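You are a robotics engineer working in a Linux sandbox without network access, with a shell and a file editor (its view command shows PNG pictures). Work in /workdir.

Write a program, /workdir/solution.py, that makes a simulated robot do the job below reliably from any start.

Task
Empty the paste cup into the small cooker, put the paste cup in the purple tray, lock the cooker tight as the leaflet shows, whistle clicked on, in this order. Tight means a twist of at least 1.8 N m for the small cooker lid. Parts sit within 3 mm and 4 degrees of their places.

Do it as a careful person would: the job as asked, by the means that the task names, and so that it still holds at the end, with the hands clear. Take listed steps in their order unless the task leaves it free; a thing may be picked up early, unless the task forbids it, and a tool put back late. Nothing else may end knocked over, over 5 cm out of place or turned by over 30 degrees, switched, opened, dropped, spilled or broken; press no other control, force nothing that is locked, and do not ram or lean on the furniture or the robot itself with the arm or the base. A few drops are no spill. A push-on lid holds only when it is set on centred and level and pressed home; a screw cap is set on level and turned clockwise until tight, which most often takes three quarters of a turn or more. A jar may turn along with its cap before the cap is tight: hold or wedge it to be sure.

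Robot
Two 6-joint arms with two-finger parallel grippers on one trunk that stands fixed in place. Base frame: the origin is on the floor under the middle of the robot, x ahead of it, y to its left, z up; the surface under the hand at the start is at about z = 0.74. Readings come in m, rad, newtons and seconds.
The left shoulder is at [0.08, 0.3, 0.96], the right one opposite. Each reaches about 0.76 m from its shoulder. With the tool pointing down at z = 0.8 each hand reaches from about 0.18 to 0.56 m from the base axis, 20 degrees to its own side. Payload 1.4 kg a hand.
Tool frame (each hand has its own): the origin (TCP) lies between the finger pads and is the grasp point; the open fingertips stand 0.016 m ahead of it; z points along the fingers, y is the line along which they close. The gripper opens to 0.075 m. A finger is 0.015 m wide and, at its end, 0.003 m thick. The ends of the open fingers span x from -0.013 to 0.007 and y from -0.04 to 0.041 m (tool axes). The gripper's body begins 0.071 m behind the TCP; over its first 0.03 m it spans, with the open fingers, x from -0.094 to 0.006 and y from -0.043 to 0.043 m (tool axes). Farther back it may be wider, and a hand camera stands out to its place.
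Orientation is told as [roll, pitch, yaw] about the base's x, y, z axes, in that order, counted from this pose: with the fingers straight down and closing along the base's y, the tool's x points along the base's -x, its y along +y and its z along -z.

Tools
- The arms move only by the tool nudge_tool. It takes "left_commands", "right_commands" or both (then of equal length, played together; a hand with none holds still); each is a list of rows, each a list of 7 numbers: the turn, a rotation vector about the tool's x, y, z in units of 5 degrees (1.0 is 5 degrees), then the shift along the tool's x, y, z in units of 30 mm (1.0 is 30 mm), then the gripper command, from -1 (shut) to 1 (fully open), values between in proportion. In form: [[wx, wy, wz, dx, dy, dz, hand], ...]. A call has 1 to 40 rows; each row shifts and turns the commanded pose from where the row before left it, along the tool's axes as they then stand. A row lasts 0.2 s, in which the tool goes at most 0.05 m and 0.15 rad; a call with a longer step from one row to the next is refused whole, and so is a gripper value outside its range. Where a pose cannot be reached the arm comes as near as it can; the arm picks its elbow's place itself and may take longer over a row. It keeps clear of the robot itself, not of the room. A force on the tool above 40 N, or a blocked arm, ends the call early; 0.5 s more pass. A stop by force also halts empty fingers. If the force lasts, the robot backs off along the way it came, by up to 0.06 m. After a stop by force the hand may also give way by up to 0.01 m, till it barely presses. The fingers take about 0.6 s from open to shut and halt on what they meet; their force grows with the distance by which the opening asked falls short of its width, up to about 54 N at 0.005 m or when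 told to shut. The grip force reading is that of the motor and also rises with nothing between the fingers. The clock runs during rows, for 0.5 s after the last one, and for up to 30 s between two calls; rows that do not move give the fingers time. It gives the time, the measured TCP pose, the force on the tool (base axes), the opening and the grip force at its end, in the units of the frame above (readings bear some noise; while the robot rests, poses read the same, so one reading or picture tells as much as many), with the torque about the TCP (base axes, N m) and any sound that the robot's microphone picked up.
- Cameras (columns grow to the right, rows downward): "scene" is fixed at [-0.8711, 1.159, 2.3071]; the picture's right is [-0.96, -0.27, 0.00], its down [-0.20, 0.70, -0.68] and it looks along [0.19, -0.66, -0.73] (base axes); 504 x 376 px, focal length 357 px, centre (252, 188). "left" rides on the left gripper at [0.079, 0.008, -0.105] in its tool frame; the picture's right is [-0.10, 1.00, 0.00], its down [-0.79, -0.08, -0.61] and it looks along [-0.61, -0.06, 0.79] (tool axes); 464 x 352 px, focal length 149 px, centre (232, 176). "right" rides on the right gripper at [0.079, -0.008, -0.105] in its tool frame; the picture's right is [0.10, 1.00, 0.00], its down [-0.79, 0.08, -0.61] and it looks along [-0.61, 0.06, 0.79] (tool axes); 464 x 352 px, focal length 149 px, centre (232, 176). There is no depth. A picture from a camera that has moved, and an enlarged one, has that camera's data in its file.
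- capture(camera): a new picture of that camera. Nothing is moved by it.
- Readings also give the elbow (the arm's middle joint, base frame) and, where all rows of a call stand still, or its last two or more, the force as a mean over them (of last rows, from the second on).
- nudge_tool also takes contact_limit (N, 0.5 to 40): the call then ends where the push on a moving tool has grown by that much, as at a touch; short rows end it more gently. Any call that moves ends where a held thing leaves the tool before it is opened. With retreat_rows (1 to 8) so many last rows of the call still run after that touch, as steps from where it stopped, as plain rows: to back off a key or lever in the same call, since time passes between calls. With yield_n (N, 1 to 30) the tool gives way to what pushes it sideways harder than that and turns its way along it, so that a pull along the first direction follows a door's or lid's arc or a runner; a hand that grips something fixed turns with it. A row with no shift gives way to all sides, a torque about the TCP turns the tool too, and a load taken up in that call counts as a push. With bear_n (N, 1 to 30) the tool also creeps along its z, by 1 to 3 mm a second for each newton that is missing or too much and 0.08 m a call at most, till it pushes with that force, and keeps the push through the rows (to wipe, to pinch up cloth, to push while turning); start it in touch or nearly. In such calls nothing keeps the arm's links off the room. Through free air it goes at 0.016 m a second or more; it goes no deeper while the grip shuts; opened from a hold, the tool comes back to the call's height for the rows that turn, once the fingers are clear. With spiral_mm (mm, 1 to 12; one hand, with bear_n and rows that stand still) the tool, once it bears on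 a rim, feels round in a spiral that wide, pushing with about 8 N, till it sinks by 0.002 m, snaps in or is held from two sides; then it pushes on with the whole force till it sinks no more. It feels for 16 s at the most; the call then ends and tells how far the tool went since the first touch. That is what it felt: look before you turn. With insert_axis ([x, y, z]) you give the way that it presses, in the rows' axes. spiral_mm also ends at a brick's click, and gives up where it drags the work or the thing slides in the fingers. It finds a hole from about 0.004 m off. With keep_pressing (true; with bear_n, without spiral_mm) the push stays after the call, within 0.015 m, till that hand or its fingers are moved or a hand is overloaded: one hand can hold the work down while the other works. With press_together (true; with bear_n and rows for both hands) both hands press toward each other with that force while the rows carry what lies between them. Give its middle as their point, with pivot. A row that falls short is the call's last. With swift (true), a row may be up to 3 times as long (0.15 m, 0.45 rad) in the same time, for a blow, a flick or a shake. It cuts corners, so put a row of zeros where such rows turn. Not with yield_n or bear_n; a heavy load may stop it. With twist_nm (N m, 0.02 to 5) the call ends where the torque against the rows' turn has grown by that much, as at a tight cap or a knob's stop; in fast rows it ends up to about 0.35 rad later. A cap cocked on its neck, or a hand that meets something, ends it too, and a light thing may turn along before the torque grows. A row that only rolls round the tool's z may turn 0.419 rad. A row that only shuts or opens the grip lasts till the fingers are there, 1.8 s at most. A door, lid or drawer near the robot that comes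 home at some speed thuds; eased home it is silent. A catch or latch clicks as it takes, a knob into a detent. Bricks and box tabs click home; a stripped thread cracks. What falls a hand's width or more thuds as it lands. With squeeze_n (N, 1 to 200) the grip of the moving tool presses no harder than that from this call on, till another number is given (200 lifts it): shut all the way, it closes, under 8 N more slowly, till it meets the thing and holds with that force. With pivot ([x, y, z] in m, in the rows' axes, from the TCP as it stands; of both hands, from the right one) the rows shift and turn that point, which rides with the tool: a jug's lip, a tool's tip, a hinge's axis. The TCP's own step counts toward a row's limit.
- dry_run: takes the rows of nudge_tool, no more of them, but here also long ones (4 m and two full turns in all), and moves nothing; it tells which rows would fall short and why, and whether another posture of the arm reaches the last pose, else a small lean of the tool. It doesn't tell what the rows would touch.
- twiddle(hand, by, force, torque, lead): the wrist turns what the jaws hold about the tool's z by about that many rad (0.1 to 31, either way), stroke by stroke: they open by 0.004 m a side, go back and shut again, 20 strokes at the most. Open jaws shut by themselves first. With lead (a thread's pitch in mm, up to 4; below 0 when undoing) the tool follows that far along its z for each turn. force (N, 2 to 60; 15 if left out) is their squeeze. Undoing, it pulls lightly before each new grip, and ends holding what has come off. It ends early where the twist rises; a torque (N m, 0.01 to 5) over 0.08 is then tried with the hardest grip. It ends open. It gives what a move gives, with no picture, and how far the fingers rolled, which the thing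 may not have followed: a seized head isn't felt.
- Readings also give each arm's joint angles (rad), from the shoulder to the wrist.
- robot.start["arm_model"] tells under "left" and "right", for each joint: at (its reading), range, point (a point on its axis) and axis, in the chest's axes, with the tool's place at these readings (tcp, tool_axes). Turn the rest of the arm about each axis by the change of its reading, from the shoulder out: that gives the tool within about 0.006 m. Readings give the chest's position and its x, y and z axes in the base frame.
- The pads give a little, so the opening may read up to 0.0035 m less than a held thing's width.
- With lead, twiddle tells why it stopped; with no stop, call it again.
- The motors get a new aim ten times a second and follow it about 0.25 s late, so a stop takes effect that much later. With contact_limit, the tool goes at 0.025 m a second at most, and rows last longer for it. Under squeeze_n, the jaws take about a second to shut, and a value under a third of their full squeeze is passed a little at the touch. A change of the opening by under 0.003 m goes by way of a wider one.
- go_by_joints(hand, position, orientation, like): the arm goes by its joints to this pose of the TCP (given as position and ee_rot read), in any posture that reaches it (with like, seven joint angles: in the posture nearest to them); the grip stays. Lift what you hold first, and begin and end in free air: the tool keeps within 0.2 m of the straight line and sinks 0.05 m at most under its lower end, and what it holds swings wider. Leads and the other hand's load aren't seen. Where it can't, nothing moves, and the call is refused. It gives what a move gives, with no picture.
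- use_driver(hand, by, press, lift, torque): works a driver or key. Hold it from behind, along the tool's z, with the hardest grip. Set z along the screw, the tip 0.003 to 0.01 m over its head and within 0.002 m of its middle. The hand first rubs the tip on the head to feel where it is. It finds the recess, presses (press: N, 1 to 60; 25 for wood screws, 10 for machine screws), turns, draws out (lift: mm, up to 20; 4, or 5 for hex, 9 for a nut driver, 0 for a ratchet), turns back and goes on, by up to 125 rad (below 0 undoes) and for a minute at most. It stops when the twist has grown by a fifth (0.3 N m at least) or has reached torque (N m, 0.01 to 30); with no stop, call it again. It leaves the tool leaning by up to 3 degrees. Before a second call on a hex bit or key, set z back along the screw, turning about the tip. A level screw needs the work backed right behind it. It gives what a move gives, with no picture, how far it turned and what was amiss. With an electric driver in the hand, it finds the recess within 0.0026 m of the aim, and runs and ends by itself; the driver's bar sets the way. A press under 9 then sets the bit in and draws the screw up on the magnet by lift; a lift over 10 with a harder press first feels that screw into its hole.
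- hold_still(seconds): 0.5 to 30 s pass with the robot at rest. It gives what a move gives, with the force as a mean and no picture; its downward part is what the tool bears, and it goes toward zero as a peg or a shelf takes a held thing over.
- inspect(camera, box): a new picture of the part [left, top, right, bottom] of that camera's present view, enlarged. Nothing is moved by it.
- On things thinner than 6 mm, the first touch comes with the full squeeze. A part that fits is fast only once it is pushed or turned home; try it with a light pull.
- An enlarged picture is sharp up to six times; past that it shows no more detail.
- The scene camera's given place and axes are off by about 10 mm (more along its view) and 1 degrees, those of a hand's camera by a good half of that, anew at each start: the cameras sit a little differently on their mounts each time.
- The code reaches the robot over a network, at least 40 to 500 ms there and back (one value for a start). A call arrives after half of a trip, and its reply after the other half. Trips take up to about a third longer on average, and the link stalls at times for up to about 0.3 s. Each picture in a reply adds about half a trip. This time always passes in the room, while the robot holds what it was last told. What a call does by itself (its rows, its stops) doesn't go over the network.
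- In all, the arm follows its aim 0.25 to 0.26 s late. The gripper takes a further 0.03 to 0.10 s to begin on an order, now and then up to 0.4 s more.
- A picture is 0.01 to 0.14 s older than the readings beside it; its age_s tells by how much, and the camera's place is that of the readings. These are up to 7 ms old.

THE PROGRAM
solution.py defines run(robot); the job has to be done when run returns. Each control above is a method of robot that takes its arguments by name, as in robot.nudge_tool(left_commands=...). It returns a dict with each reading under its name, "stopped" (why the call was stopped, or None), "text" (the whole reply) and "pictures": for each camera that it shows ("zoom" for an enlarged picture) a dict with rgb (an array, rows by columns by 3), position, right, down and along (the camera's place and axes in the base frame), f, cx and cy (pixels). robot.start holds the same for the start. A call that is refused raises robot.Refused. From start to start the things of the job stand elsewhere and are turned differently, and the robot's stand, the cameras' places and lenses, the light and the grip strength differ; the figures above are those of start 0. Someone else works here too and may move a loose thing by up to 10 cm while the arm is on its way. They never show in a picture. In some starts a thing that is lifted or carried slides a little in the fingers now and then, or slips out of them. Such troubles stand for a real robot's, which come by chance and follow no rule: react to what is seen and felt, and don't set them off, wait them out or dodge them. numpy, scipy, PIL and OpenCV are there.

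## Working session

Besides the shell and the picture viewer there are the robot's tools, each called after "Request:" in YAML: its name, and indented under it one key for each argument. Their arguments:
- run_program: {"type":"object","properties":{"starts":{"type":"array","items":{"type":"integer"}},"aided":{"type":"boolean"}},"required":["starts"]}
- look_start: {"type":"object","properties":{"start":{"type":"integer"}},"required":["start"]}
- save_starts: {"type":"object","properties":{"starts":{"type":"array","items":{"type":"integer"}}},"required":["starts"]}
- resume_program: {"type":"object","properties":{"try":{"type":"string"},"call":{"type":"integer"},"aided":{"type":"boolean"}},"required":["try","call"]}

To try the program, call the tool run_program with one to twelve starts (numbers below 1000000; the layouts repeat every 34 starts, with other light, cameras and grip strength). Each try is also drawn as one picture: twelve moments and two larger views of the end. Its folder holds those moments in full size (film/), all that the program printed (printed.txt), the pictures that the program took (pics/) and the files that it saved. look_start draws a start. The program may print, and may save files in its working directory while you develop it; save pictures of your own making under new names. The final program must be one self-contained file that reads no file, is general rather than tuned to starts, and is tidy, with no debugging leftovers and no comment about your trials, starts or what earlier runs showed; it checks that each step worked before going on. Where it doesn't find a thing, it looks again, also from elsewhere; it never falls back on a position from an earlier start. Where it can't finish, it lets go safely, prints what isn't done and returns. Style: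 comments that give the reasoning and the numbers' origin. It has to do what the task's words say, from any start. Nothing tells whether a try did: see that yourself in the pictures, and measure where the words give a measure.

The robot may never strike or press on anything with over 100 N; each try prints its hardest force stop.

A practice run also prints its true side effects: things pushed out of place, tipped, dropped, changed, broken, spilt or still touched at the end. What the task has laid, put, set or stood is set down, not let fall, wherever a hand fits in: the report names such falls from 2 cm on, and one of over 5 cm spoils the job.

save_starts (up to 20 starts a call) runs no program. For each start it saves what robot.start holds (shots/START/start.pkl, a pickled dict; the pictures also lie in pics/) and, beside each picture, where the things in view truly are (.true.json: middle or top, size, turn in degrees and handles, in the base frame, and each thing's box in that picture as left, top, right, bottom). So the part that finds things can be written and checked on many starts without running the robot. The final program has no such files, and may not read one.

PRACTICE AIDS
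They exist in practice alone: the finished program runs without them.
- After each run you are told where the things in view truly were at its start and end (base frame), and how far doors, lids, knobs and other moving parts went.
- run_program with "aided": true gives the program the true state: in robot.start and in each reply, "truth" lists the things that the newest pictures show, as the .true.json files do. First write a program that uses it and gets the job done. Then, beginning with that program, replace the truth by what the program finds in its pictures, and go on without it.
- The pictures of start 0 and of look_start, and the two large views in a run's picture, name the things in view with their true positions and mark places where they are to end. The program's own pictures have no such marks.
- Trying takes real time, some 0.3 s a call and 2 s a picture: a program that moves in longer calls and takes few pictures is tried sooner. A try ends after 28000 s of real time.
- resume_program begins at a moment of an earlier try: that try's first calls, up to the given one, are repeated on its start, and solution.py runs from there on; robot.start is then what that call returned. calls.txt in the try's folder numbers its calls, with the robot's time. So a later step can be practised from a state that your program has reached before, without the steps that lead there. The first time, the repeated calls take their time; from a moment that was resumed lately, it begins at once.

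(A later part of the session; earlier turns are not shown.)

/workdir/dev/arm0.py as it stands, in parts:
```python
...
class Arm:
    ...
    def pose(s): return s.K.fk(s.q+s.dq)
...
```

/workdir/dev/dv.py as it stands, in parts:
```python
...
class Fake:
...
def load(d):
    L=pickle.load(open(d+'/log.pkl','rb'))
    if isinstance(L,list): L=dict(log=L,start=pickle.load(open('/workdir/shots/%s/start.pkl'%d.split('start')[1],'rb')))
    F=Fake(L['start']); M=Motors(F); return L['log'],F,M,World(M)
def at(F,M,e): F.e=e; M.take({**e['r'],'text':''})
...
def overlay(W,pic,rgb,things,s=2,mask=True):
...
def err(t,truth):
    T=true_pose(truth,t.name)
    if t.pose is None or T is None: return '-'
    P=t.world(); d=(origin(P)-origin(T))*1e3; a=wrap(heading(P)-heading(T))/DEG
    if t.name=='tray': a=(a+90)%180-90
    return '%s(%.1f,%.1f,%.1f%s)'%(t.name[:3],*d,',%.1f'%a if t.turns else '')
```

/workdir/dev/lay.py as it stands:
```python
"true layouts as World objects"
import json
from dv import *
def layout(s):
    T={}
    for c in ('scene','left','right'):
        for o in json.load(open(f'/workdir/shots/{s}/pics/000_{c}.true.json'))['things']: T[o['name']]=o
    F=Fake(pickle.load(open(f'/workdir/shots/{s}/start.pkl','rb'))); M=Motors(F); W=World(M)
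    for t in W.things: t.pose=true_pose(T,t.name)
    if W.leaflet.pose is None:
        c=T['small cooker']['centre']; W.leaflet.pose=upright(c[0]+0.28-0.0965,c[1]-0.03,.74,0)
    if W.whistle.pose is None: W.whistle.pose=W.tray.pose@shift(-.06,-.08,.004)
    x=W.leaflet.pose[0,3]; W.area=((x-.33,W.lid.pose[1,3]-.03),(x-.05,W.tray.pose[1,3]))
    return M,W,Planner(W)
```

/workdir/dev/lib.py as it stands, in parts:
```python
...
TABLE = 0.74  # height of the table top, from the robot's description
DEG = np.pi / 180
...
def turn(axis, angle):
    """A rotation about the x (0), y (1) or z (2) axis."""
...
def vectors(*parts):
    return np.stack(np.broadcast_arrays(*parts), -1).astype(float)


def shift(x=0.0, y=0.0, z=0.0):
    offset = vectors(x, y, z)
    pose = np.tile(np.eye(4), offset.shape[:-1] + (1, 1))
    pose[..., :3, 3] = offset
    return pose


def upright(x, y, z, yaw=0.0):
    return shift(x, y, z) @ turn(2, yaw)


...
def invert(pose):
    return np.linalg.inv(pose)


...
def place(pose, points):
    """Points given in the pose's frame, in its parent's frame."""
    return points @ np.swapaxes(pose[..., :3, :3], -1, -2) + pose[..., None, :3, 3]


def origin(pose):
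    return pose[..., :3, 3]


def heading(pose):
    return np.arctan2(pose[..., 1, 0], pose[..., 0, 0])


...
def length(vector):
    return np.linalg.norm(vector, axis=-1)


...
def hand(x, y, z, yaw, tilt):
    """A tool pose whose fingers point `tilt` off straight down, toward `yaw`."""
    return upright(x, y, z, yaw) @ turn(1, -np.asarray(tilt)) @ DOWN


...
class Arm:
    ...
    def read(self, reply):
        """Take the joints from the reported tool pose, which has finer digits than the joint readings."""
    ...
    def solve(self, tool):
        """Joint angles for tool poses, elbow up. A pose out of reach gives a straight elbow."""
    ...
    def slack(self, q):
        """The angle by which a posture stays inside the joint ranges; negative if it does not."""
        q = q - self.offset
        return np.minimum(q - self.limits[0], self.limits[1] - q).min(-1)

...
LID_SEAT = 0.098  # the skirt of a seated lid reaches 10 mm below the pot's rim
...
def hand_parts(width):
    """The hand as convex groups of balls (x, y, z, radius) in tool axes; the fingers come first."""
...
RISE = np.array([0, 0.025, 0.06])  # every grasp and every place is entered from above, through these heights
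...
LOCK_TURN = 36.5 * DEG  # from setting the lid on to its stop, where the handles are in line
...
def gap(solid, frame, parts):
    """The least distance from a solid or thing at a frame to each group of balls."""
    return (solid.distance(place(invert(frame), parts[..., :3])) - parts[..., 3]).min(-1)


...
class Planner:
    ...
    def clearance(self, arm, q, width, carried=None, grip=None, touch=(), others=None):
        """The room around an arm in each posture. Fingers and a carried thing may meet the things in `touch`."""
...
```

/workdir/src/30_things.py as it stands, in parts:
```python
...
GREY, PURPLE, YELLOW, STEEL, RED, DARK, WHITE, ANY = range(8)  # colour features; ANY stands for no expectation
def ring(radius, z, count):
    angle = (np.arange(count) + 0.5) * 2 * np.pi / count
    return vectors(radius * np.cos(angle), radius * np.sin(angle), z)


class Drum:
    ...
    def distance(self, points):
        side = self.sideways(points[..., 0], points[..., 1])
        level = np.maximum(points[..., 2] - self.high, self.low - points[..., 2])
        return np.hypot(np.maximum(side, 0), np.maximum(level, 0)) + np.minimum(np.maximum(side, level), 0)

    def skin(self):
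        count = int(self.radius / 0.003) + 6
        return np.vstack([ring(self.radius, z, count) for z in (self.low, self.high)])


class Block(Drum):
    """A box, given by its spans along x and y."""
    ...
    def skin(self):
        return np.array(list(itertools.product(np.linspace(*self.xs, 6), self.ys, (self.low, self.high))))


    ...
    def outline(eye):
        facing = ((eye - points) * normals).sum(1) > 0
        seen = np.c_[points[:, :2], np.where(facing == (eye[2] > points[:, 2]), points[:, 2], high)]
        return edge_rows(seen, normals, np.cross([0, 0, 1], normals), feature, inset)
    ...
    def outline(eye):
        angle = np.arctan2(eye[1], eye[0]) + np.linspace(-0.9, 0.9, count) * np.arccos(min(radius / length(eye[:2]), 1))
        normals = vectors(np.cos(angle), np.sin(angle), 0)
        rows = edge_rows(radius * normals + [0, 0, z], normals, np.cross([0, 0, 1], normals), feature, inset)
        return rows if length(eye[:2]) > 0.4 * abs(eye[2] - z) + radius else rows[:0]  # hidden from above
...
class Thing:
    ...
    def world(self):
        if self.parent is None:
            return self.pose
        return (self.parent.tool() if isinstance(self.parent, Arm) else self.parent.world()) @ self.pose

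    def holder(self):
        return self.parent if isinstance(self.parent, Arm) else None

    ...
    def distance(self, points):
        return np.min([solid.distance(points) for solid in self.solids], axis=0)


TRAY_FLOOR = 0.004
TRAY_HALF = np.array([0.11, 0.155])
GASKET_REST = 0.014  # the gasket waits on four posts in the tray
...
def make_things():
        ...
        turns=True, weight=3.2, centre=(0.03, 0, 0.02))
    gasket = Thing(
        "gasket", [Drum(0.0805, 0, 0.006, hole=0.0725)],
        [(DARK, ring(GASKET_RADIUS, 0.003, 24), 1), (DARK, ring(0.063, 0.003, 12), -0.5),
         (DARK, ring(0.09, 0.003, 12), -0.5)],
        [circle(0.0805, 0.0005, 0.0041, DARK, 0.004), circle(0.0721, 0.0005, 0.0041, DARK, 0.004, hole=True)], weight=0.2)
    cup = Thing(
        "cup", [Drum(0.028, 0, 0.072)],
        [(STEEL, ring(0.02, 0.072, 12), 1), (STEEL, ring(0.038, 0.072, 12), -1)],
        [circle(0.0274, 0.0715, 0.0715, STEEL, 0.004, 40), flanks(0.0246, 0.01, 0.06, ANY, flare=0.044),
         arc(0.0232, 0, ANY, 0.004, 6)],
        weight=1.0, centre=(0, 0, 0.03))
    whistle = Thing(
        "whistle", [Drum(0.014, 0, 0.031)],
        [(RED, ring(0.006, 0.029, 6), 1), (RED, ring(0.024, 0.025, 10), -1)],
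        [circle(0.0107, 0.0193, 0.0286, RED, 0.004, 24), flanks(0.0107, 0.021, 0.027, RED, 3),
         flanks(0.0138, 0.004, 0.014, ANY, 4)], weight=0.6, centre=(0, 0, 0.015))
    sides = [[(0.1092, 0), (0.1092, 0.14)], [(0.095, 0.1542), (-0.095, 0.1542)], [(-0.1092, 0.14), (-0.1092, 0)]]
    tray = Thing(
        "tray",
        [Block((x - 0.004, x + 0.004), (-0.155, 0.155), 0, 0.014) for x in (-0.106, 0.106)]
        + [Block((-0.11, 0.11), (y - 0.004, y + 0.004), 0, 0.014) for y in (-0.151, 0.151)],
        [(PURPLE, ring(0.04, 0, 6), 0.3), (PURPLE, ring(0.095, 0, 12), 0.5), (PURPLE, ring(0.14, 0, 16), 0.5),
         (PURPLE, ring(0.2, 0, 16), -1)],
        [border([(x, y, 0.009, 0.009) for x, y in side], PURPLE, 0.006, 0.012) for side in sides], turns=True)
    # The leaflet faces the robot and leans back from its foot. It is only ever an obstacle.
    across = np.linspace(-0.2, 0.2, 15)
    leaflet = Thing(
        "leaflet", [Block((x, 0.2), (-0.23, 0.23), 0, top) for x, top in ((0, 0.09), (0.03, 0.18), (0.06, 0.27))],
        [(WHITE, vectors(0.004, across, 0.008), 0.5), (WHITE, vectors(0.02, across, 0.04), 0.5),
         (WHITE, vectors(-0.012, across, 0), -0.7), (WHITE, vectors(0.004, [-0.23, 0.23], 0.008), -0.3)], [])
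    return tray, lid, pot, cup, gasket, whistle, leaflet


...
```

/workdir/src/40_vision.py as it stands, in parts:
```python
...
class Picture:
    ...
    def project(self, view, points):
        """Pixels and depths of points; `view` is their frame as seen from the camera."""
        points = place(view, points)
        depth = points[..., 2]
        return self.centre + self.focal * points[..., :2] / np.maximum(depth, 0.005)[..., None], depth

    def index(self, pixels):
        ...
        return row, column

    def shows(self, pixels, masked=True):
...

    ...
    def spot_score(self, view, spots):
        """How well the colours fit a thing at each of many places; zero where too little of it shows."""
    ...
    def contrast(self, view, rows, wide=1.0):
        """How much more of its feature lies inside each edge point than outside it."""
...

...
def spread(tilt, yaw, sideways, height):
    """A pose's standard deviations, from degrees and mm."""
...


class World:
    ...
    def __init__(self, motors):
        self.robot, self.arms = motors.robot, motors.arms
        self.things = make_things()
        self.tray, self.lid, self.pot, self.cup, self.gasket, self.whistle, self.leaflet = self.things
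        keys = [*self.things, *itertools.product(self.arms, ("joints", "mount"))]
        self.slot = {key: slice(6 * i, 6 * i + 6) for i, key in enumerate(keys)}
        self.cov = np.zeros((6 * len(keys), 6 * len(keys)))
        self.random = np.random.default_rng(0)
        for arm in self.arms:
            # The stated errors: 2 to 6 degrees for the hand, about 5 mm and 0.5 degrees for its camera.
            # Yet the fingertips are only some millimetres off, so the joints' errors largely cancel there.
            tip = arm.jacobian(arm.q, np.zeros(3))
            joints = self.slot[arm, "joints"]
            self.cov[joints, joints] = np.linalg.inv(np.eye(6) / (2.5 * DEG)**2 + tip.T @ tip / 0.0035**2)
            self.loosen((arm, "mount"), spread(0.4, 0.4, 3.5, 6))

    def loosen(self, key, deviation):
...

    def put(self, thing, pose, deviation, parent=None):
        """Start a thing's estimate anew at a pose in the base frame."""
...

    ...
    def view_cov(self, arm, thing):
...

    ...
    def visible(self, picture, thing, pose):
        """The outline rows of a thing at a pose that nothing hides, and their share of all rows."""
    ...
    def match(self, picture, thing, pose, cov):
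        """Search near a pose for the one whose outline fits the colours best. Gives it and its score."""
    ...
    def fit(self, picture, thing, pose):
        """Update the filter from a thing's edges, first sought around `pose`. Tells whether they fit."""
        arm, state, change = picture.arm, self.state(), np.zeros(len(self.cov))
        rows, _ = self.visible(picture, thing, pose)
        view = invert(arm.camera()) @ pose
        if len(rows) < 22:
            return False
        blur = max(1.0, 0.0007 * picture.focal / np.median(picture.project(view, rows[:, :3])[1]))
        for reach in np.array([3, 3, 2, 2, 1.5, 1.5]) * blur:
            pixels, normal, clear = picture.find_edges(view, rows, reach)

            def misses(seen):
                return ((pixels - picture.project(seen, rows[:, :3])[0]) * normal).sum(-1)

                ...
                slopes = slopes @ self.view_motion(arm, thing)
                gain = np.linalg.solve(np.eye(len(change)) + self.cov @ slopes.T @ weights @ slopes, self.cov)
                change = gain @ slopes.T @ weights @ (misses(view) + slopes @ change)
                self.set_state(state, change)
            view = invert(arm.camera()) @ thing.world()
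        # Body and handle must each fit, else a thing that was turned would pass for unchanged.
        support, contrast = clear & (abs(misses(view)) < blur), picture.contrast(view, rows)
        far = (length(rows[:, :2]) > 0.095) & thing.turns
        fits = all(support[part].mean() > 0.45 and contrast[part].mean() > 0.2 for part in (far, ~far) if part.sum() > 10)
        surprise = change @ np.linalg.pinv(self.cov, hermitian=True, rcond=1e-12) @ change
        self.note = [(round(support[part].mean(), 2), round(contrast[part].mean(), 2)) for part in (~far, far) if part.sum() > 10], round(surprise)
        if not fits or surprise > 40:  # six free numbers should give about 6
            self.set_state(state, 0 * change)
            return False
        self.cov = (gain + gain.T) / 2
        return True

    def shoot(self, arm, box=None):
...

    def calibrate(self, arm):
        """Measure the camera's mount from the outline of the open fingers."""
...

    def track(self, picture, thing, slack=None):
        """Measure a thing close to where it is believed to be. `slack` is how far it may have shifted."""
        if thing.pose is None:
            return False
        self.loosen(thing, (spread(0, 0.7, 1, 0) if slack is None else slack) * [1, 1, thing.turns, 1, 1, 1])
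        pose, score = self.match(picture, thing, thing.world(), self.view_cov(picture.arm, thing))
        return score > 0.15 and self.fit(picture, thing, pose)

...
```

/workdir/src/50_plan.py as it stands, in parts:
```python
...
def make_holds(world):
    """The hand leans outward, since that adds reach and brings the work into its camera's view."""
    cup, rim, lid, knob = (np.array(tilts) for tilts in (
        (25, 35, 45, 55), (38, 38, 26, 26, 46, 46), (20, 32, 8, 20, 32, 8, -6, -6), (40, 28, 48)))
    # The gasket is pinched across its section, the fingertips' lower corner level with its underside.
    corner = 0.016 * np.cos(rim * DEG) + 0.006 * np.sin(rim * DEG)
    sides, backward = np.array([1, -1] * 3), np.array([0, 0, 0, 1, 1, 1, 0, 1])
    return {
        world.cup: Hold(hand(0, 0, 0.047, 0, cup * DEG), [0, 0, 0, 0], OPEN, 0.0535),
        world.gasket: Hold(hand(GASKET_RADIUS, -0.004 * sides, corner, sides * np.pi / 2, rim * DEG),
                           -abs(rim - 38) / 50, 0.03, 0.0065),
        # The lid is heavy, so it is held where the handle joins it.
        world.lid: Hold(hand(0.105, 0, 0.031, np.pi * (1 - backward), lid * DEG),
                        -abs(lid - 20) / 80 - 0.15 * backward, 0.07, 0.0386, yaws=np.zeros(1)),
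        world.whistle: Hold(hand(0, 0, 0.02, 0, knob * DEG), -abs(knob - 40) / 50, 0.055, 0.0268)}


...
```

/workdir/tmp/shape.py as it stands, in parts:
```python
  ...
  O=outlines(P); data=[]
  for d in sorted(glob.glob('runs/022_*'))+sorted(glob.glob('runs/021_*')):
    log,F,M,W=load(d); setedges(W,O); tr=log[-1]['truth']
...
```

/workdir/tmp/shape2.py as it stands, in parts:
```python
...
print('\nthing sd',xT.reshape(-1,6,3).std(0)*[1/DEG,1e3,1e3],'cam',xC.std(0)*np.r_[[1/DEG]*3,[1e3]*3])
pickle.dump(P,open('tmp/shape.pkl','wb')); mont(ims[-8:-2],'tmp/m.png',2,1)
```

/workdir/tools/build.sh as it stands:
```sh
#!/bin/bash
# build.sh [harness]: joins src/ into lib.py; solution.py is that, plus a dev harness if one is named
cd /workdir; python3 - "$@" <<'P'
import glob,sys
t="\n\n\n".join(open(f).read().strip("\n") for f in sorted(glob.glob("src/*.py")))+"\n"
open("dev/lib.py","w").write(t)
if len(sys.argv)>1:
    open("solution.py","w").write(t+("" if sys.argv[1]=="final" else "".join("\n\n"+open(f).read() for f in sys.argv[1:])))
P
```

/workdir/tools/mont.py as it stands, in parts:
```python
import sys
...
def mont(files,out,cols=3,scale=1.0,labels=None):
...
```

```bash
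cd /workdir && cat > tmp/p3.py <<'P'
import sys; sys.path[:0]=['dev']
from lay import *
for s in (1,14,32):
    M,W,P=layout(s); W.cup.pose=W.gasket.pose=None; W.lid.pose=None
    goal=W.pot.pose@upright(0,0,LID_SEAT,LOCK_TURN); print(s,goal[:2,3],heading(goal)/DEG)
    for arm in M.arms:
      for r in (0.105,0.125):
        o=''
        for back,t in [(1,x) for x in (8,20,26,32,38,44)]+[(0,x) for x in(-6,-20,-32)]:
            tool=hand(r,0,.031,np.pi*(1-back),t*DEG); q=arm.solve(shift(z=RISE)@goal@tool)
            room=P.clearance(arm,q,.07,W.lid,invert(tool),touch=(W.pot,))
            own=gap(W.lid,invert(tool),np.vstack(hand_parts(.04)[2:]))
            o+=' %s%d:%s/%d/%d'%('nb'[back],t,np.round(arm.slack(q)[[0,2]]/DEG).astype(int),room.min()*1e3,own*1e3)
        print(' ',arm.name,r,o)
P
python3 tmp/p3.py
```

```text
1 [ 0.434  -0.0679] 37.5
  left 0.105  b8:[-15 -15]/78/60 b20:[-15 -15]/71/38 b26:[-15 -15]/60/28 b32:[-15 -15]/48/19 b38:[-15 -15]/36/13 b44:[ -2 -15]/22/7 n-6:[-15 -15]/76/42 n-20:[-15 -15]/56/17 n-32:[  6 -15]/33/-1
  left 0.125  b8:[-15 -15]/79/63 b20:[-15 -15]/69/37 b26:[-15 -15]/59/24 b32:[-15 -15]/47/11 b38:[-15 -15]/35/0 b44:[ -4 -15]/22/-8 n-6:[-15 -15]/75/49 n-20:[-15 -15]/55/22 n-32:[  5 -15]/33/0
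  right 0.105  b8:[-15 -15]/78/60 b20:[  7 -15]/77/38 b26:[27 11]/64/28 b32:[41 30]/51/19 b38:[52 43]/37/13 b44:[61 54]/22/7 n-6:[-57 -57]/80/42 n-20:[-57 -57]/56/17 n-32:[-57 -57]/33/-1
  right 0.125  b8:[-15 -15]/73/63 b20:[-15 -15]/75/37 b26:[ 14 -15]/64/24 b32:[31 18]/51/11 b38:[44 34]/37/0 b44:[54 46]/22/-8 n-6:[-57 -57]/80/49 n-20:[-57 -57]/56/22 n-32:[-57 -57]/33/0
14 [0.4406 0.0457] 18.5
  left 0.105  b8:[-15 -15]/55/60 b20:[ 12 -15]/42/38 b26:[26  8]/42/28 b32:[36 23]/42/19 b38:[45 34]/37/13 b44:[52 43]/22/7 n-6:[-14 -14]/42/42 n-20:[-12 -12]/42/17 n-32:[-12 -12]/33/-1
  left 0.125  b8:[-15 -15]/66/63 b20:[-10 -15]/42/37 b26:[ 16 -15]/42/24 b32:[29 14]/42/11 b38:[39 28]/37/0 b44:[48 38]/22/-8 n-6:[-16 -16]/42/49 n-20:[-14 -14]/42/22 n-32:[-14 -14]/33/0
  right 0.105  b8:[-15 -15]/63/60 b20:[-15 -15]/62/38 b26:[-15 -15]/56/28 b32:[-15 -15]/46/19 b38:[ 12 -15]/37/13 b44:[29 17]/22/7 n-6:[-40 -40]/57/42 n-20:[-40 -40]/42/17 n-32:[-41 -41]/33/-1
  right 0.125  b8:[-15 -15]/59/63 b20:[-15 -15]/58/37 b26:[-15 -15]/51/24 b32:[-15 -15]/44/11 b38:[-15 -15]/36/0 b44:[17 -3]/22/-8 n-6:[-41 -41]/67/49 n-20:[-41 -41]/42/22 n-32:[-42 -42]/33/0
32 [ 0.4941 -0.0748] 39.5
  left 0.105  b8:[-15 -15]/67/60 b20:[-15 -15]/59/38 b26:[-15 -15]/48/28 b32:[-15 -15]/36/19 b38:[-15 -15]/24/13 b44:[-15 -15]/12/7 n-6:[-15 -15]/64/42 n-20:[-15 -15]/46/17 n-32:[-15 -15]/26/-1
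  left 0.125  b8:[-15 -15]/66/63 b20:[-15 -15]/57/37 b26:[-15 -15]/47/24 b32:[-15 -15]/36/11 b38:[-15 -15]/24/0 b44:[-15 -15]/12/-8 n-6:[-15 -15]/63/49 n-20:[-15 -15]/45/22 n-32:[-15 -15]/26/0
  right 0.105  b8:[-15 -15]/67/60 b20:[-15 -15]/67/38 b26:[-15 -15]/61/28 b32:[ 12 -15]/51/19 b38:[30 17]/37/13 b44:[42 33]/22/7 n-6:[-51 -51]/77/42 n-20:[-51 -51]/56/17 n-32:[-51 -51]/33/-1
  right 0.125  b8:[-15 -15]/63/63 b20:[-15 -15]/63/37 b26:[-15 -15]/56/24 b32:[-15 -15]/49/11 b38:[17 -6]/37/0 b44:[33 22]/22/-8 n-6:[-51 -51]/73/49 n-20:[-51 -51]/56/22 n-32:[-52 -52]/33/0
```

```bash
cd /workdir && python3 - <<'P'
s=open('src/50_plan.py').read()
s=s.replace("(20, 32, 8, 20, 32, 8, -6, -6)","(20, 32, 8, -6, 20, 32, 8, 41)").replace("np.array([0, 0, 0, 1, 1, 1, 0, 1])","np.repeat([0, 1], 4)")
s=s.replace("hand(0.105, 0, 0.031, np.pi","hand(0.105, 0, 0.031 + 0.002 * (lid > 40), np.pi")
open('src/50_plan.py','w').write(s)
P
tools/build.sh; python3 tmp/p2.py 1 14 32 11 25
```

```text
 1 cup r3.1/55@0.38,-0.22>l3.9/45(67) gas l3.7/38 lid r7.5/20@0.55,-0.31,-99>r3.6/32 push 2.9 whi l4.0/40 6s
14 cup l4.4/55(67) gas l3.7/38 lid r6.9/20@0.36,-0.13,-114>l3.4/41 push 3.1 whi l4.0/40 4s
32 cup r4.4/55(66) gas l3.8/38 lid r7.2/8@0.49,-0.53,63>r3.5/41 push 1.6 whi l3.9/40 4s
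11 cup l3.4/35(67) gas l3.7/38 lid r3.7/8 push 3.5 whi l3.9/40 2s
25 cup r4.4/55(67) gas l3.6/46 lid r3.3/8 push 3.7 whi l7.6/40@0.48,0.13>r4.0/40 5s
```

```bash
cd /workdir && python3 - <<'P'
s=open('src/40_vision.py').read()
s=s.replace("""            self.cov[joints, joints] = np.linalg.inv(np.eye(6) / (2.5 * DEG)**2 + tip.T @ tip / 0.0035**2)
""","""            alone = np.array([0.8, 2.2, 2.2, 2.2, 2.2, 2.2]) * DEG
            self.cov[joints, joints] = np.linalg.inv(np.diag(alone**-2) + tip.T @ tip / 0.0035**2)
""")
s=s.replace("""        self.random = np.random.default_rng(0)
""","""        self.random = np.random.default_rng(0)
        self.lenses = motors.robot.start["pictures"]
        self.area = None  # corners of a part of the table that is known to be there
""")
s=s.replace("if len(rows) < 22:","if len(rows) < 14:")
a=s.index("    def track(")
s=s[:a]+'''    def frame(self, arm, things):
        """The part of a camera's view that holds some things, enlarged four times at the most."""
        lens = self.lenses[arm.name]
        points = np.vstack([place(invert(arm.camera()) @ thing.world(), thing.skin) for thing in things])
        pixels = [lens["cx"], lens["cy"]] + lens["f"] * points[:, :2] / np.maximum(points[:, 2:], 0.03)
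        size = np.array(lens["rgb"].shape[1::-1])
        low, high = np.clip([pixels.min(0) - 14, pixels.max(0) + 14], 0, size)
        half = size * np.clip(((high - low) / size).max(), 0.25, 1) / 2
        middle = np.clip((low + high) / 2, half, size - half)
        return [int(corner) for corner in (*(middle - half), *(middle + half))]

    def track(self, picture, thing, slack):
        """Measure a thing close to where it is believed to be. `slack` is how far it may have shifted."""
        before = self.cov.copy()
        self.loosen(thing, slack * [1, 1, thing.turns, 1, 1, 1])
        pose, score = self.match(picture, thing, thing.world(), self.view_cov(picture.arm, thing))
        if score > 0.15 and self.fit(picture, thing, pose):
            return True
        self.cov = before
        return False

    def floor(self, pose):
        """The height of the table or of the tray's floor under a pose."""
        inside = self.tray.pose is not None and (abs(origin(invert(self.tray.world()) @ pose)[:2]) < TRAY_HALF).all()
        return TABLE + TRAY_FLOOR * inside

    def candidates(self, picture, thing):
        """The few places at which the colours fit a thing best; close to its last place, if it has one."""
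        xs, ys = np.arange(0.15, 0.85, 0.006), np.arange(-0.8, 0.75, 0.006)
        poses, eye = shift(xs[:, None], ys, TABLE + GASKET_REST * (thing is self.gasket)), origin(picture.arm.camera())
        scores = picture.spot_score(invert(picture.arm.camera()) @ poses, thing.spots).astype(np.float32)
        if thing.pose is not None:
            scores *= length(origin(poses) - origin(thing.world())) < 0.25
        peaks = np.argwhere((scores == cv2.dilate(scores, np.ones((11, 11)))) & (scores > 0.2))
        found = []
        for i, j in sorted(peaks, key=lambda peak: -scores[tuple(peak)])[:8]:
            # The leaflet's drawings and the pot's and lid's shine can look like the smaller things.
            sight = np.linspace(origin(poses[i, j]) + [0, 0, thing.skin[:, 2].max()], eye, 40)
            sight = sight - (sight[0, 2] - TABLE) / (eye[2] - sight[0, 2]) * (eye - sight[0])
            if thing.turns or all(other.distance(place(invert(other.world()), sight[:1 if other.turns else None])).min() > 0
                                  for other in (self.leaflet, self.lid, self.pot) if other.pose is not None and other is not thing):
                found.append((scores[i, j], poses[i, j]))
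        return [pose for score, pose in found[:3] if score > found[0][0] - 0.25]

    def detect(self, picture, thing):
        """Search the whole picture for a thing and start its estimate anew. Most of it has to show."""
        before, camera = (thing.pose, thing.parent, self.cov.copy()), picture.arm.camera()
        # All else stands level on its floor, but the gasket may be on its posts, off them, or askew.
        rest = spread(1.5, 0, 0, 6) if thing is self.gasket else spread(0.2, 0, 0, 0.3)
        found = []
        for pose in self.candidates(picture, thing):
            if thing in (self.cup, self.whistle):
                pose = shift(*origin(pose)[:2], self.floor(pose))
            if thing.turns:
                turned = pose @ turn(2, np.arange(0, 360, 4) * DEG)
                outlines = [thing.outline(origin(eye)) for eye in invert(turned) @ camera]
                pose = turned[np.argmax([
                    picture.contrast(view, rows, 1.5) @ picture.shows(picture.project(view, rows[:, :3])[0])
                    for view, rows in zip(invert(camera) @ turned, outlines)])]
            self.put(thing, pose, np.zeros(6))
            if not thing.edges:
                return True
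            cov = self.view_cov(picture.arm, thing)
            cov[3:5], cov[:, 3:5] = 0, 0  # the search has already taken up the camera's sideways error
            found.append((*self.match(picture, thing, pose, cov + np.diag((rest + spread(0, 4, 7, 0))**2)), pose[2, 3]))
        pose, score, height = max(found, key=lambda each: each[1], default=(None, 0, 0))
        if score > 0.4:
            self.put(thing, upright(*origin(pose)[:2], height, heading(pose)), rest + spread(0, 10, 50, 0))
            rows, share = self.visible(picture, thing, pose)
            whole = share > 0.55 and (not thing.turns or (rows[:, 0] > 0.095).sum() > 14)
            if whole and self.fit(picture, thing, pose):
                return True
        thing.pose, thing.parent, self.cov = before
        return False

    def find(self, picture, thing):
        """Measure a thing if it is as it was or has shifted a little; else, if it should show, search for it."""
        if thing.pose is None:
            return self.detect(picture, thing)
        if thing.holder():
            return any(self.track(picture, thing, spread(*slack)) for slack in ((1, 1, 0.7, 0.7), (6, 4, 5, 5)))
        if any(self.track(picture, thing, spread(*slack)) for slack in ((0, 0.3, 0.4, 0), (0.5, 4, 5, 0.5))):
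            return True
        return self.visible(picture, thing, thing.world())[1] > 0.5 and self.detect(picture, thing)
'''
open('src/40_vision.py','w').write(s)
s=open('src/30_things.py').read()
s=s.replace("[(STEEL, ring(0.02, 0.072, 12), 1), (STEEL, ring(0.038, 0.072, 12), -1)]","[(YELLOW, ring(0.018, 0.072, 12), 1), (YELLOW, ring(0.038, 0.072, 12), -1)]")
s=s.replace("""        [(WHITE, vectors(0.004, across, 0.008), 0.5), (WHITE, vectors(0.02, across, 0.04), 0.5),
         (WHITE, vectors(-0.012, across, 0), -0.7), (WHITE, vectors(0.004, [-0.23, 0.23], 0.008), -0.3)], [])""",
"""        [(WHITE, vectors(0.42 * z, across, z), 0.3) for z in (0.01, 0.05, 0.09, 0.13)]
        + [(WHITE, vectors(-0.012, across, 0), -0.8), (WHITE, vectors(0.004, [-0.23, 0.23], 0.008), -0.3)], [])""")
open('src/30_things.py','w').write(s)
s=open('dev/dv.py').read()
s=s.replace("    F=Fake(L['start']);","    L['start'].setdefault('pictures',None)\n    F=Fake(L['start']);")
open('dev/dv.py','w').write(s)
P
tools/build.sh; cat > tmp/t1.py <<'P'
import sys,glob; sys.path[:0]=['dev']
from dv import *
ims=[]; V=len(sys.argv)>1
for d in [f'runs/021_start{s}' for s in sys.argv[1:]] or sorted(glob.glob('runs/021_*')):
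    log,F,M,W=load(d); t0=time.time(); out=[]; tr=log[-1]['truth']
    for i,e in enumerate(log):
        at(F,M,e); arm=M.arms[e['h']=='right']
        if i<2:
            ok=W.calibrate(arm); continue
        pic=W.shoot(arm); seen=[]; o=f'|{i}'
        for t in [W.leaflet]*(W.leaflet.pose is None)+list(W.things[:6]):
            W.note=None; known=t.pose is not None; old=t.pose; share=W.visible(pic,t,t.world())[1] if known and t.edges else 0
            ok=W.find(pic,t)
            if ok:
                seen.append(t)
                if not known: o+=' '+t.name[:3]
                elif length(origin(old)-origin(t.pose))>.03: o+=' '+t.name[:3]+'!!'
            elif share>.5: o+=f' [{t.name[:3]} lost {share:.1f} {W.note}]'
            if V and ok: print(i,err(t,tr),W.note)
        out.append(o)
        if V: ims.append(overlay(W,pic,e['cam']['rgb'],seen)[:420])
    import re
    print(d[9:],re.sub(r'np.float\d\d','',' '.join(out)),'\n     ',' '.join(err(t,tr) for t in W.things),round(time.time()-t0),flush=True)
if V: mont(ims[:8],'tmp/m.png',2,1)
P
python3 tmp/t1.py
```

```text
start0 |2 lea tra pot gas whi |3 lid cup |4 |5 |6 |7 |8 |9 
      tra(-7.1,2.4,0.0,0.2) lid(0.4,3.8,-0.0,0.3) pot(-2.7,3.0,0.1,0.6) cup(-1.7,3.2,-0.1) gas(-6.9,4.2,0.0) whi(-7.4,1.6,-0.0) lea(-6.5,93.0,0.0) 12
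start1 |2 lea tra pot gas |3 lid cup whi |4 |5 |6 |7 |8 |9 [lid lost 0.6 ([((0.83), (0.9)), ((0.42), (1.02))], 2)] 
      tra(-7.3,1.0,-0.2,0.7) lid(3.4,4.1,-0.2,0.2) pot(-1.9,1.2,-0.1,0.6) cup(1.3,2.5,0.4) gas(-6.2,1.8,-0.1) whi(-7.5,2.6,0.1) lea(-12.5,-1.0,0.0) 12
start10 |2 lea tra pot cup gas whi |3 lid |4 |5 |6 |7 |8 |9 
      tra(-2.4,4.4,-0.1,1.1) lid(11.8,4.0,-0.2,1.3) pot(5.6,4.5,-0.2,0.9) cup(7.3,3.4,0.4) gas(-1.9,3.6,-0.0) whi(-3.7,4.5,0.1) lea(13.5,-15.0,0.0) 12
start11 |2 lea tra pot gas whi |3 cup |4 lid |5 |6 |7 |8 |9 
      tra(0.5,-8.4,0.4,-0.7) lid(-12.8,-5.3,0.2,-1.4) pot(-4.8,-5.8,-0.2,-1.7) cup(-10.0,-2.1,-0.0) gas(1.7,-8.9,-2.5) whi(4.7,-6.9,-0.2) lea(13.5,7.0,0.0) 11
start13 |2 lea tra pot gas |3 lid pot!! cup gas!! |4 [lid lost 0.7 ([((0.36), (0.27)), ((0.71), (0.75))], 23)] gas!! |5 |6 |7 whi |8 |9 
      tra(25.5,10.2,-1.7,1.0) lid(-3.7,-3.8,-0.4,-1.7) pot(2.8,-5.9,0.1,-1.8) cup(-0.6,-1.6,1.2) gas(6.4,-4.2,7.3) whi(11.5,0.1,0.3) lea(-42.5,-77.0,0.0) 15
start2 |2 lea tra lid pot gas |3 cup whi |4 |5 |6 |7 |8 |9 
      tra(-3.7,0.2,0.2,0.0) lid(-2.4,0.2,-0.0,-0.4) pot(-2.2,-0.5,-0.0,0.0) cup(-2.7,0.7,-0.1) gas(-3.0,0.6,0.0) whi(-3.3,0.1,-0.1) lea(29.5,-33.0,0.0) 11
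start3 |2 lea tra pot gas whi |3 lid cup |4 |5 |6 |7 |8 |9 
      tra(-5.8,9.0,0.0,1.8) lid(16.2,7.7,-0.3,1.6) pot(7.7,10.4,-0.1,1.8) cup(11.4,8.6,0.4) gas(-3.6,10.0,-0.5) whi(-8.5,11.4,-0.1) lea(13.5,-9.0,0.0) 11
start5 |2 lea tra lid pot gas whi |3 cup |4 |5 [lid lost 0.8 None] |6 [lid lost 0.9 ([((0.48), (0.31)), ((0.33), (0.31))], 11)] |7 |8 [lid lost 0.6 None] |9 
      tra(-7.1,-5.4,-0.0,-1.4) lid(223.4,525.4,0.9,-141.6) pot(-11.6,-4.0,-0.0,-0.8) cup(-15.7,-3.6,-0.4) gas(-7.5,-5.3,-1.0) whi(-4.0,-7.3,-0.3) lea(-43.5,-1.0,0.0) 14
start6 |2 lea tra pot gas whi |3 lid cup |4 |5 |6 |7 |8 |9 
      tra(-7.6,-3.6,-0.3,-0.9) lid(-23.2,-3.1,-0.6,-0.6) pot(-14.2,-4.6,0.3,-1.1) cup(-18.4,-1.5,0.6) gas(-8.0,-3.4,1.2) whi(-8.6,-6.2,0.4) lea(15.5,-1.0,0.0) 12
start7 |2 lea tra lid pot gas |3 cup |4 whi |5 |6 |7 |8 |9 [lid lost 0.7 ([((0.81), (0.83)), ((0.18), (1.0))], 0)] 
      tra(-6.2,8.7,0.2,1.7) lid(10.4,9.7,0.5,0.8) pot(4.7,7.9,-0.3,0.7) cup(7.5,6.9,0.0) gas(-5.6,7.3,0.0) whi(-5.3,10.4,-0.0) lea(23.5,51.0,0.0) 12
start8 |2 lea tra pot gas whi |3 lid cup |4 |5 |6 |7 |8 |9 
      tra(-12.1,0.7,0.0,0.2) lid(-5.5,0.5,-0.1,0.8) pot(-8.2,1.6,-0.0,-0.3) cup(-7.5,1.1,0.1) gas(-11.3,0.8,-0.4) whi(-12.8,0.3,0.0) lea(51.5,8.0,0.0) 11
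start9 |2 lea tra pot gas |3 lid cup whi |4 |5 |6 |7 |8 |9 
      tra(-3.3,-3.1,-0.4,-0.4) lid(-8.9,-2.6,-0.1,-1.0) pot(-5.4,-4.0,-0.1,-0.7) cup(-7.9,-0.1,0.2) gas(-2.4,-3.0,0.4) whi(-0.7,-2.0,0.6) lea(-6.5,75.0,0.0) 11
```

```bash
cd /workdir && python3 tmp/t1.py 13 5 | sed 's/np.float..//g' | awk '$1<4' | cut -c1-120; python3 - <<'P'
import cv2,numpy as np
im=cv2.imread('/workdir/tmp/m.png'); cv2.imwrite('/workdir/tmp/m.png',im[:420])
P
cp tmp/m.png tmp/m2.png; python3 tmp/t1.py 5 >/dev/null; python3 - <<'P'
import cv2,numpy as np
cv2.imwrite('/workdir/tmp/m.png',np.vstack([cv2.imread('/workdir/tmp/m2.png'),cv2.imread('/workdir/tmp/m.png')[:420]]))
P
```

```text
2 lea(-42.5,-77.0,0.0) None
2 tra(81.8,6.3,-0.0,-1.7) ([((0.78), (0.33))], 4)
2 pot(27.4,-20.9,0.0,-4.2) ([((0.56), (0.36)), ((0.75), (0.92))], 2)
2 gas(30.0,6.2,19.4) ([((0.92), (0.54))], 22)
3 tra(69.7,-17.7,-0.0,-6.0) ([((1.0), (1.02))], 23)
3 lid(-8.8,-15.2,0.0,-3.6) ([((0.84), (0.66)), ((0.49), (0.58))], 0)
3 pot(22.4,-21.4,0.3,-6.3) ([((0.91), (0.43)), ((0.78), (0.57))], 30)
3 cup(7.6,-8.4,-0.0) ([((0.85), (0.46))], 0)
3 gas(63.5,-13.4,4.9) ([((0.86), (0.53))], 1)
2 lea(-43.5,-1.0,0.0) None
2 tra(-6.1,-9.5,-0.0,-4.0) ([((1.0), (1.21))], 0)
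2 lid(208.0,514.0,0.0,-143.6) ([((0.62), (0.3)), ((0.56), (0.64))], 2)
2 pot(-25.8,-9.1,-0.1,-3.3) ([((0.85), (0.57)), ((1.0), (0.63))], 4)
2 gas(-11.3,-12.8,-0.8) ([((0.97), (0.64))], 0)
2 whi(4.8,-15.5,-0.0) ([((0.81), (0.27))], 0)
3 tra(1.3,0.9,-0.0,0.2) ([((0.91), (1.06))], 19)
3 lid(240.9,542.6,0.2,-140.3) ([((0.65), (0.41))], 14)
3 pot(-0.7,1.8,-0.4,0.3) ([((0.93), (0.54)), ((0.78), (0.9))], 12)
3 cup(-1.3,-1.2,-0.0) ([((0.92), (0.72))], 0)
3 gas(-2.8,0.4,-2.1) ([((0.89), (0.42))], 1)
3 whi(1.1,-0.2,-0.1) ([((0.85), (0.39))], 14)
```

View /workdir/tmp/m.png

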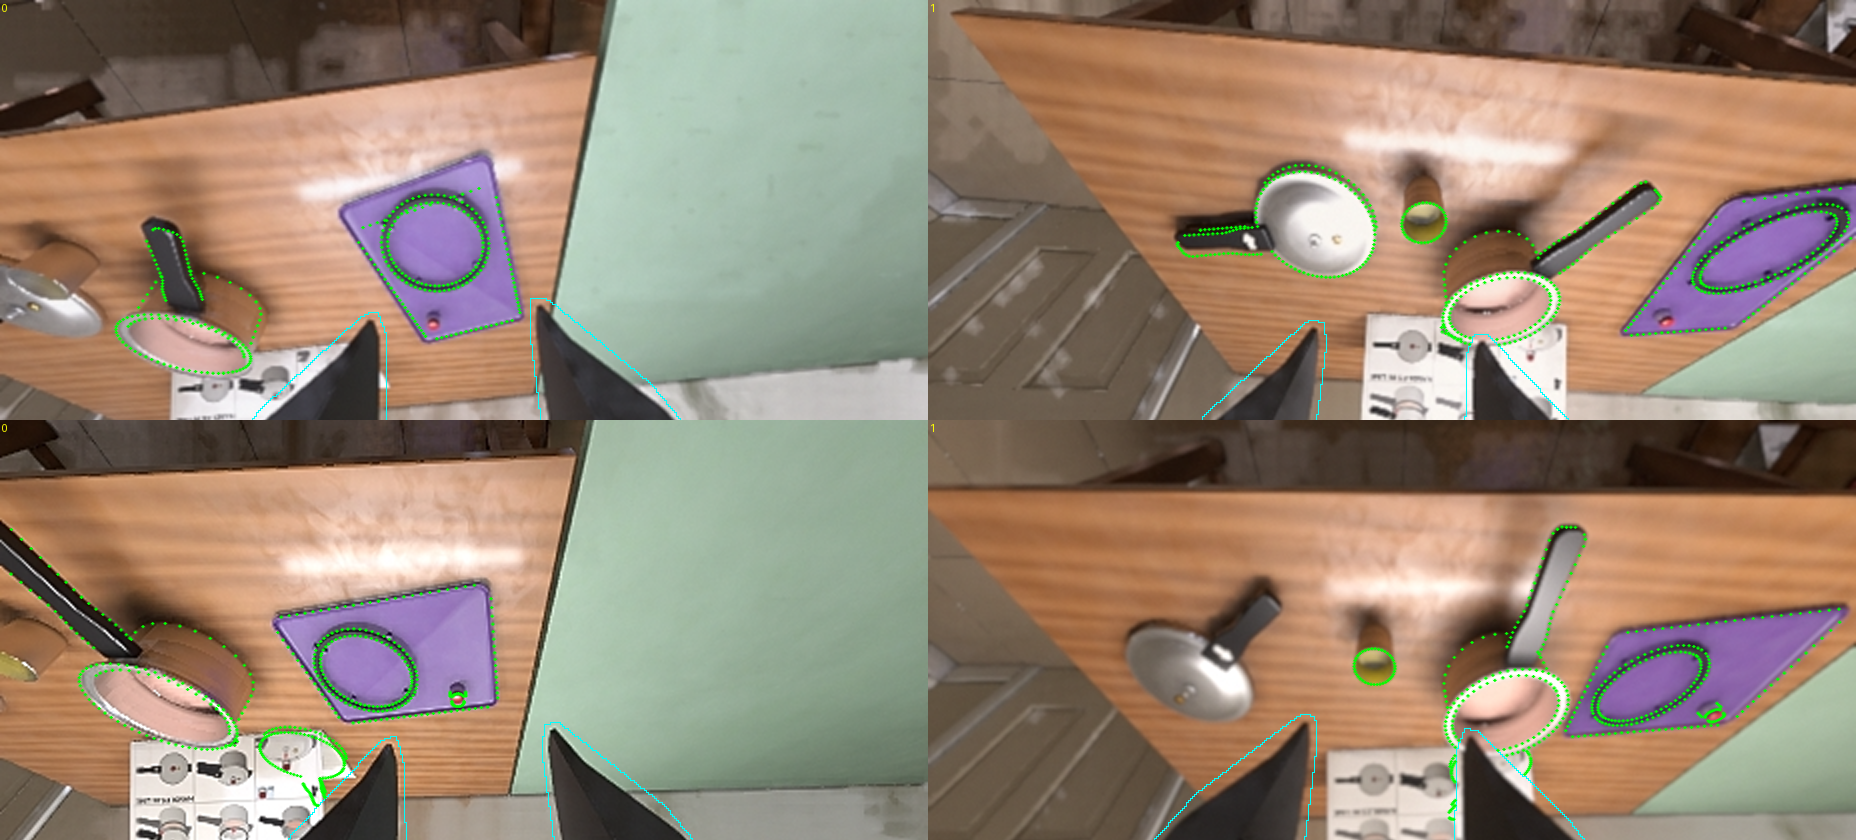

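```bash
cd /workdir && python3 - <<'P'
s=open('src/30_things.py').read()
s=s.replace("""        [(PURPLE, ring(0.04, 0, 6), 0.3), (PURPLE, ring(0.095, 0, 12), 0.5), (PURPLE, ring(0.14, 0, 16), 0.5),
         (PURPLE, ring(0.2, 0, 16), -1)],""","""        [(PURPLE, ring(r, 0, int(110 * r) + 3), 2.5 * r * (1 - (r / 0.18)**2)) for r in np.arange(0.015, 0.21, 0.02)],""")
s=s.replace("Block((x, 0.2), (-0.23, 0.23), 0, top)","Block((x, 0.2), (-0.26, 0.26), 0, top)")
open('src/30_things.py','w').write(s)
s=open('src/40_vision.py').read()
s=s.replace("""        fits = all(support[part].mean() > 0.45 and contrast[part].mean() > 0.2 for part in (far, ~far) if part.sum() > 10)
""","""        fits = all(support[part].mean() > 0.45 and contrast[part].mean() > 0.2 or contrast[part].mean() > 0.75
                   for part in (far, ~far) if part.sum() > 10)
""")
a=s.index("        xs, ys = np.arange(0.15, 0.85"); b=s.index("    def detect(")
s=s[:a]+'''        camera, xs, ys = picture.arm.camera(), np.arange(0.15, 0.85, 0.006), np.arange(-0.8, 0.75, 0.006)
        poses, eye = shift(xs[:, None], ys, TABLE + GASKET_REST * (thing is self.gasket)), origin(camera)
        # Seen more than about 50 degrees off the vertical, things are too flat to tell apart.
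        near = length(origin(poses) - eye) < (1.6 if thing.edges else 2.2) * (eye[2] - TABLE)
        if thing.pose is not None:
            near &= length(origin(poses) - origin(thing.world())) < 0.25
        scores = np.zeros(near.shape, np.float32)
        scores[near] = picture.spot_score(invert(camera) @ poses[near], thing.spots)
        peaks = np.argwhere((scores == cv2.dilate(scores, np.ones((11, 11)))) & (scores > 0.2))
        found = []
        for i, j in sorted(peaks, key=lambda peak: -scores[tuple(peak)])[:8]:
            # The leaflet's drawings can look like the things, so what is seen against it does not count.
            top = origin(poses[i, j]) + [0, 0, 0 if thing.turns else thing.skin[:, 2].max()]
            sight = eye + (top - eye) * np.linspace(0.5, (eye[2] - TABLE) / (eye[2] - top[2]), 30)[:, None]
            if self.leaflet.pose is None or self.leaflet.distance(place(invert(self.leaflet.pose), sight)).min() > 0.002:
                found.append((scores[i, j], poses[i, j]))
        return [pose for score, pose in found[:3] if score > found[0][0] - 0.25]

'''+s[b:]
s=s.replace("cov + np.diag((rest + spread(0, 4, 7, 0))**2))","cov + np.diag((rest + spread(0, 4, 12 if thing is self.tray else 7, 0))**2))")
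s=s.replace("        if score > 0.4:\n","        if score > (0.8 if thing is self.tray else 0.4):\n")
open('src/40_vision.py','w').write(s)
P
tools/build.sh; python3 tmp/t1.py | cut -c1-200
```

```text
start0 |2 lea tra gas whi |3 lid pot cup |4 |5 |6 |7 |8 |9 
      tra(-6.9,3.4,0.0,0.2) lid(0.5,4.6,0.0,0.3) pot(-2.7,3.5,0.3,0.5) cup(-1.6,3.8,-0.1) gas(-6.8,5.1,0.2) whi(-7.4,2.6,0.1) lea(-6.5,93.0,0.0) 11
start1 |2 lea tra pot gas whi |3 lid cup |4 |5 |6 |7 |8 |9 
      tra(-7.2,1.1,-0.4,0.5) lid(1.6,4.0,-0.2,4.6) pot(-2.2,1.2,-0.0,0.6) cup(0.7,2.4,0.3) gas(-6.2,1.6,0.3) whi(-7.3,2.6,0.2) lea(-12.5,-1.0,0.0) 11
start10 |2 lea tra pot cup gas whi |3 lid |4 |5 |6 |7 |8 |9 
      tra(-2.4,4.2,-0.1,1.0) lid(11.3,3.8,-0.2,1.3) pot(5.4,4.4,-0.3,0.9) cup(7.2,3.3,0.4) gas(-1.8,3.5,-0.1) whi(-3.6,4.2,0.1) lea(13.5,-15.0,0.0) 10
start11 |2 lea tra pot gas whi |3 lid cup |4 |5 |6 |7 |8 |9 
      tra(4.4,-6.2,0.0,-1.6) lid(-14.5,-3.0,0.2,-1.9) pot(-4.7,-4.9,-0.0,-1.7) cup(-10.0,-0.8,0.0) gas(5.0,-7.4,-1.0) whi(8.3,-3.1,0.0) lea(13.5,7.0,0.0) 10
start13 |2 lea tra gas |3 lid pot cup |4 |5 |6 |7 whi |8 |9 
      tra(-14.4,6.4,0.3,1.0) lid(-1.0,6.0,-0.0,2.4) pot(-5.1,5.5,0.0,0.8) cup(-3.6,5.1,-0.1) gas(-14.0,4.9,-0.4) whi(-14.2,6.9,-0.2) lea(-42.5,-77.0,0.0) 11
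start2 |2 lea tra gas |3 lid pot cup |4 |5 |6 whi |7 |8 |9 
      tra(-4.0,-0.0,0.1,0.1) lid(-2.3,0.0,-0.0,-0.4) pot(-2.2,-0.5,0.0,0.1) cup(-2.7,0.5,-0.0) gas(-3.4,0.3,0.0) whi(-3.7,-0.1,-0.1) lea(29.5,-33.0,0.0) 11
start3 |2 lea tra gas whi |3 lid pot cup |4 |5 |6 |7 |8 |9 
      tra(-5.8,8.4,0.1,1.7) lid(16.0,7.2,-0.2,1.6) pot(7.7,10.0,-0.1,1.7) cup(11.4,8.0,0.2) gas(-3.5,9.5,-0.5) whi(-8.3,10.9,-0.1) lea(13.5,-9.0,0.0) 12
start5 |2 lea tra pot gas whi |3 lid cup |4 |5 |6 |7 |8 |9 
      tra(-6.5,-7.1,0.2,-1.5) lid(-24.9,-6.1,0.3,-1.6) pot(-12.2,-6.3,-0.3,-1.0) cup(-17.6,-4.6,-0.3) gas(-7.2,-7.3,-0.7) whi(-3.0,-8.9,-0.0) lea(-43.5,-1.0,0.0) 11
start6 |2 lea tra pot gas whi |3 lid cup |4 |5 |6 |7 |8 |9 
      tra(-7.5,-5.2,-0.1,-1.0) lid(-22.5,-4.4,-0.5,-0.6) pot(-13.4,-5.6,0.2,-1.1) cup(-17.6,-2.5,0.6) gas(-7.2,-4.3,0.5) whi(-7.7,-7.3,-0.3) lea(15.5,-1.0,0.0) 10
start7 |2 lea tra pot gas |3 lid cup |4 whi |5 |6 |7 |8 |9 
      tra(-5.7,8.3,0.1,1.7) lid(9.5,9.5,0.6,3.1) pot(4.9,7.4,-0.3,0.6) cup(7.6,6.6,0.1) gas(-5.2,7.0,0.0) whi(-4.8,10.0,-0.0) lea(23.5,51.0,0.0) 11
start8 |2 lea tra pot gas whi |3 lid cup |4 |5 |6 |7 |8 |9 
      tra(-12.2,0.8,-0.0,0.1) lid(-5.6,0.6,-0.2,0.8) pot(-8.2,1.7,-0.1,-0.3) cup(-7.7,1.3,0.3) gas(-11.4,0.9,-0.4) whi(-12.8,0.6,0.1) lea(51.5,8.0,0.0) 11
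start9 |2 lea tra gas |3 lid pot cup |4 whi |5 |6 |7 |8 |9 
      tra(-4.5,-3.0,0.0,-0.1) lid(-8.2,-3.4,-0.1,-0.6) pot(-5.7,-4.0,-0.2,-0.6) cup(-7.9,-1.0,0.2) gas(-3.8,-3.3,-0.3) whi(-2.4,-2.9,0.1) lea(-6.5,75.0,0.0) 11
```

```bash
cd /workdir && for s in 1 7; do python3 tmp/t1.py $s | sed 's/np.float..//g' | grep "lid(" | cut -c1-100 | head -5; python3 - <<P
import cv2
im=cv2.imread('/workdir/tmp/m.png'); cv2.imwrite('/workdir/tmp/x$s.png',im[1260:,:])
P
done; python3 -c "
import cv2,numpy as np
cv2.imwrite('/workdir/tmp/m.png',np.vstack([cv2.imread('/workdir/tmp/x%d.png'%s) for s in (1,7)]))"
```

```text
3 lid(-8.6,-1.8,-0.1,-1.5) ([((0.9), (0.75)), ((0.82), (0.79))], 15)
4 lid(0.0,0.4,-0.0,0.1) ([((0.87), (0.76)), ((0.84), (0.39))], 3)
5 lid(0.2,0.2,-0.0,-0.6) ([((0.93), (0.83)), ((0.8), (0.86))], 8)
6 lid(1.6,1.2,-0.2,-0.5) ([((0.93), (0.62))], 0)
8 lid(1.9,2.5,-0.2,0.2) ([((0.91), (0.8)), ((0.91), (0.67))], 10)
3 lid(2.6,5.1,-0.0,0.4) ([((0.9), (0.61)), ((0.9), (0.33))], 0)
4 lid(2.5,1.8,0.1,0.4) ([((0.89), (0.72)), ((0.84), (0.53))], 3)
5 lid(4.6,5.0,0.1,-1.9) ([((0.93), (0.45)), ((0.46), (0.64))], 2)
6 lid(8.5,4.9,-0.2,-1.6) ([((0.74), (0.44))], 4)
8 lid(8.8,7.2,0.6,0.6) ([((0.92), (0.74)), ((0.61), (0.74))], 35)
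```

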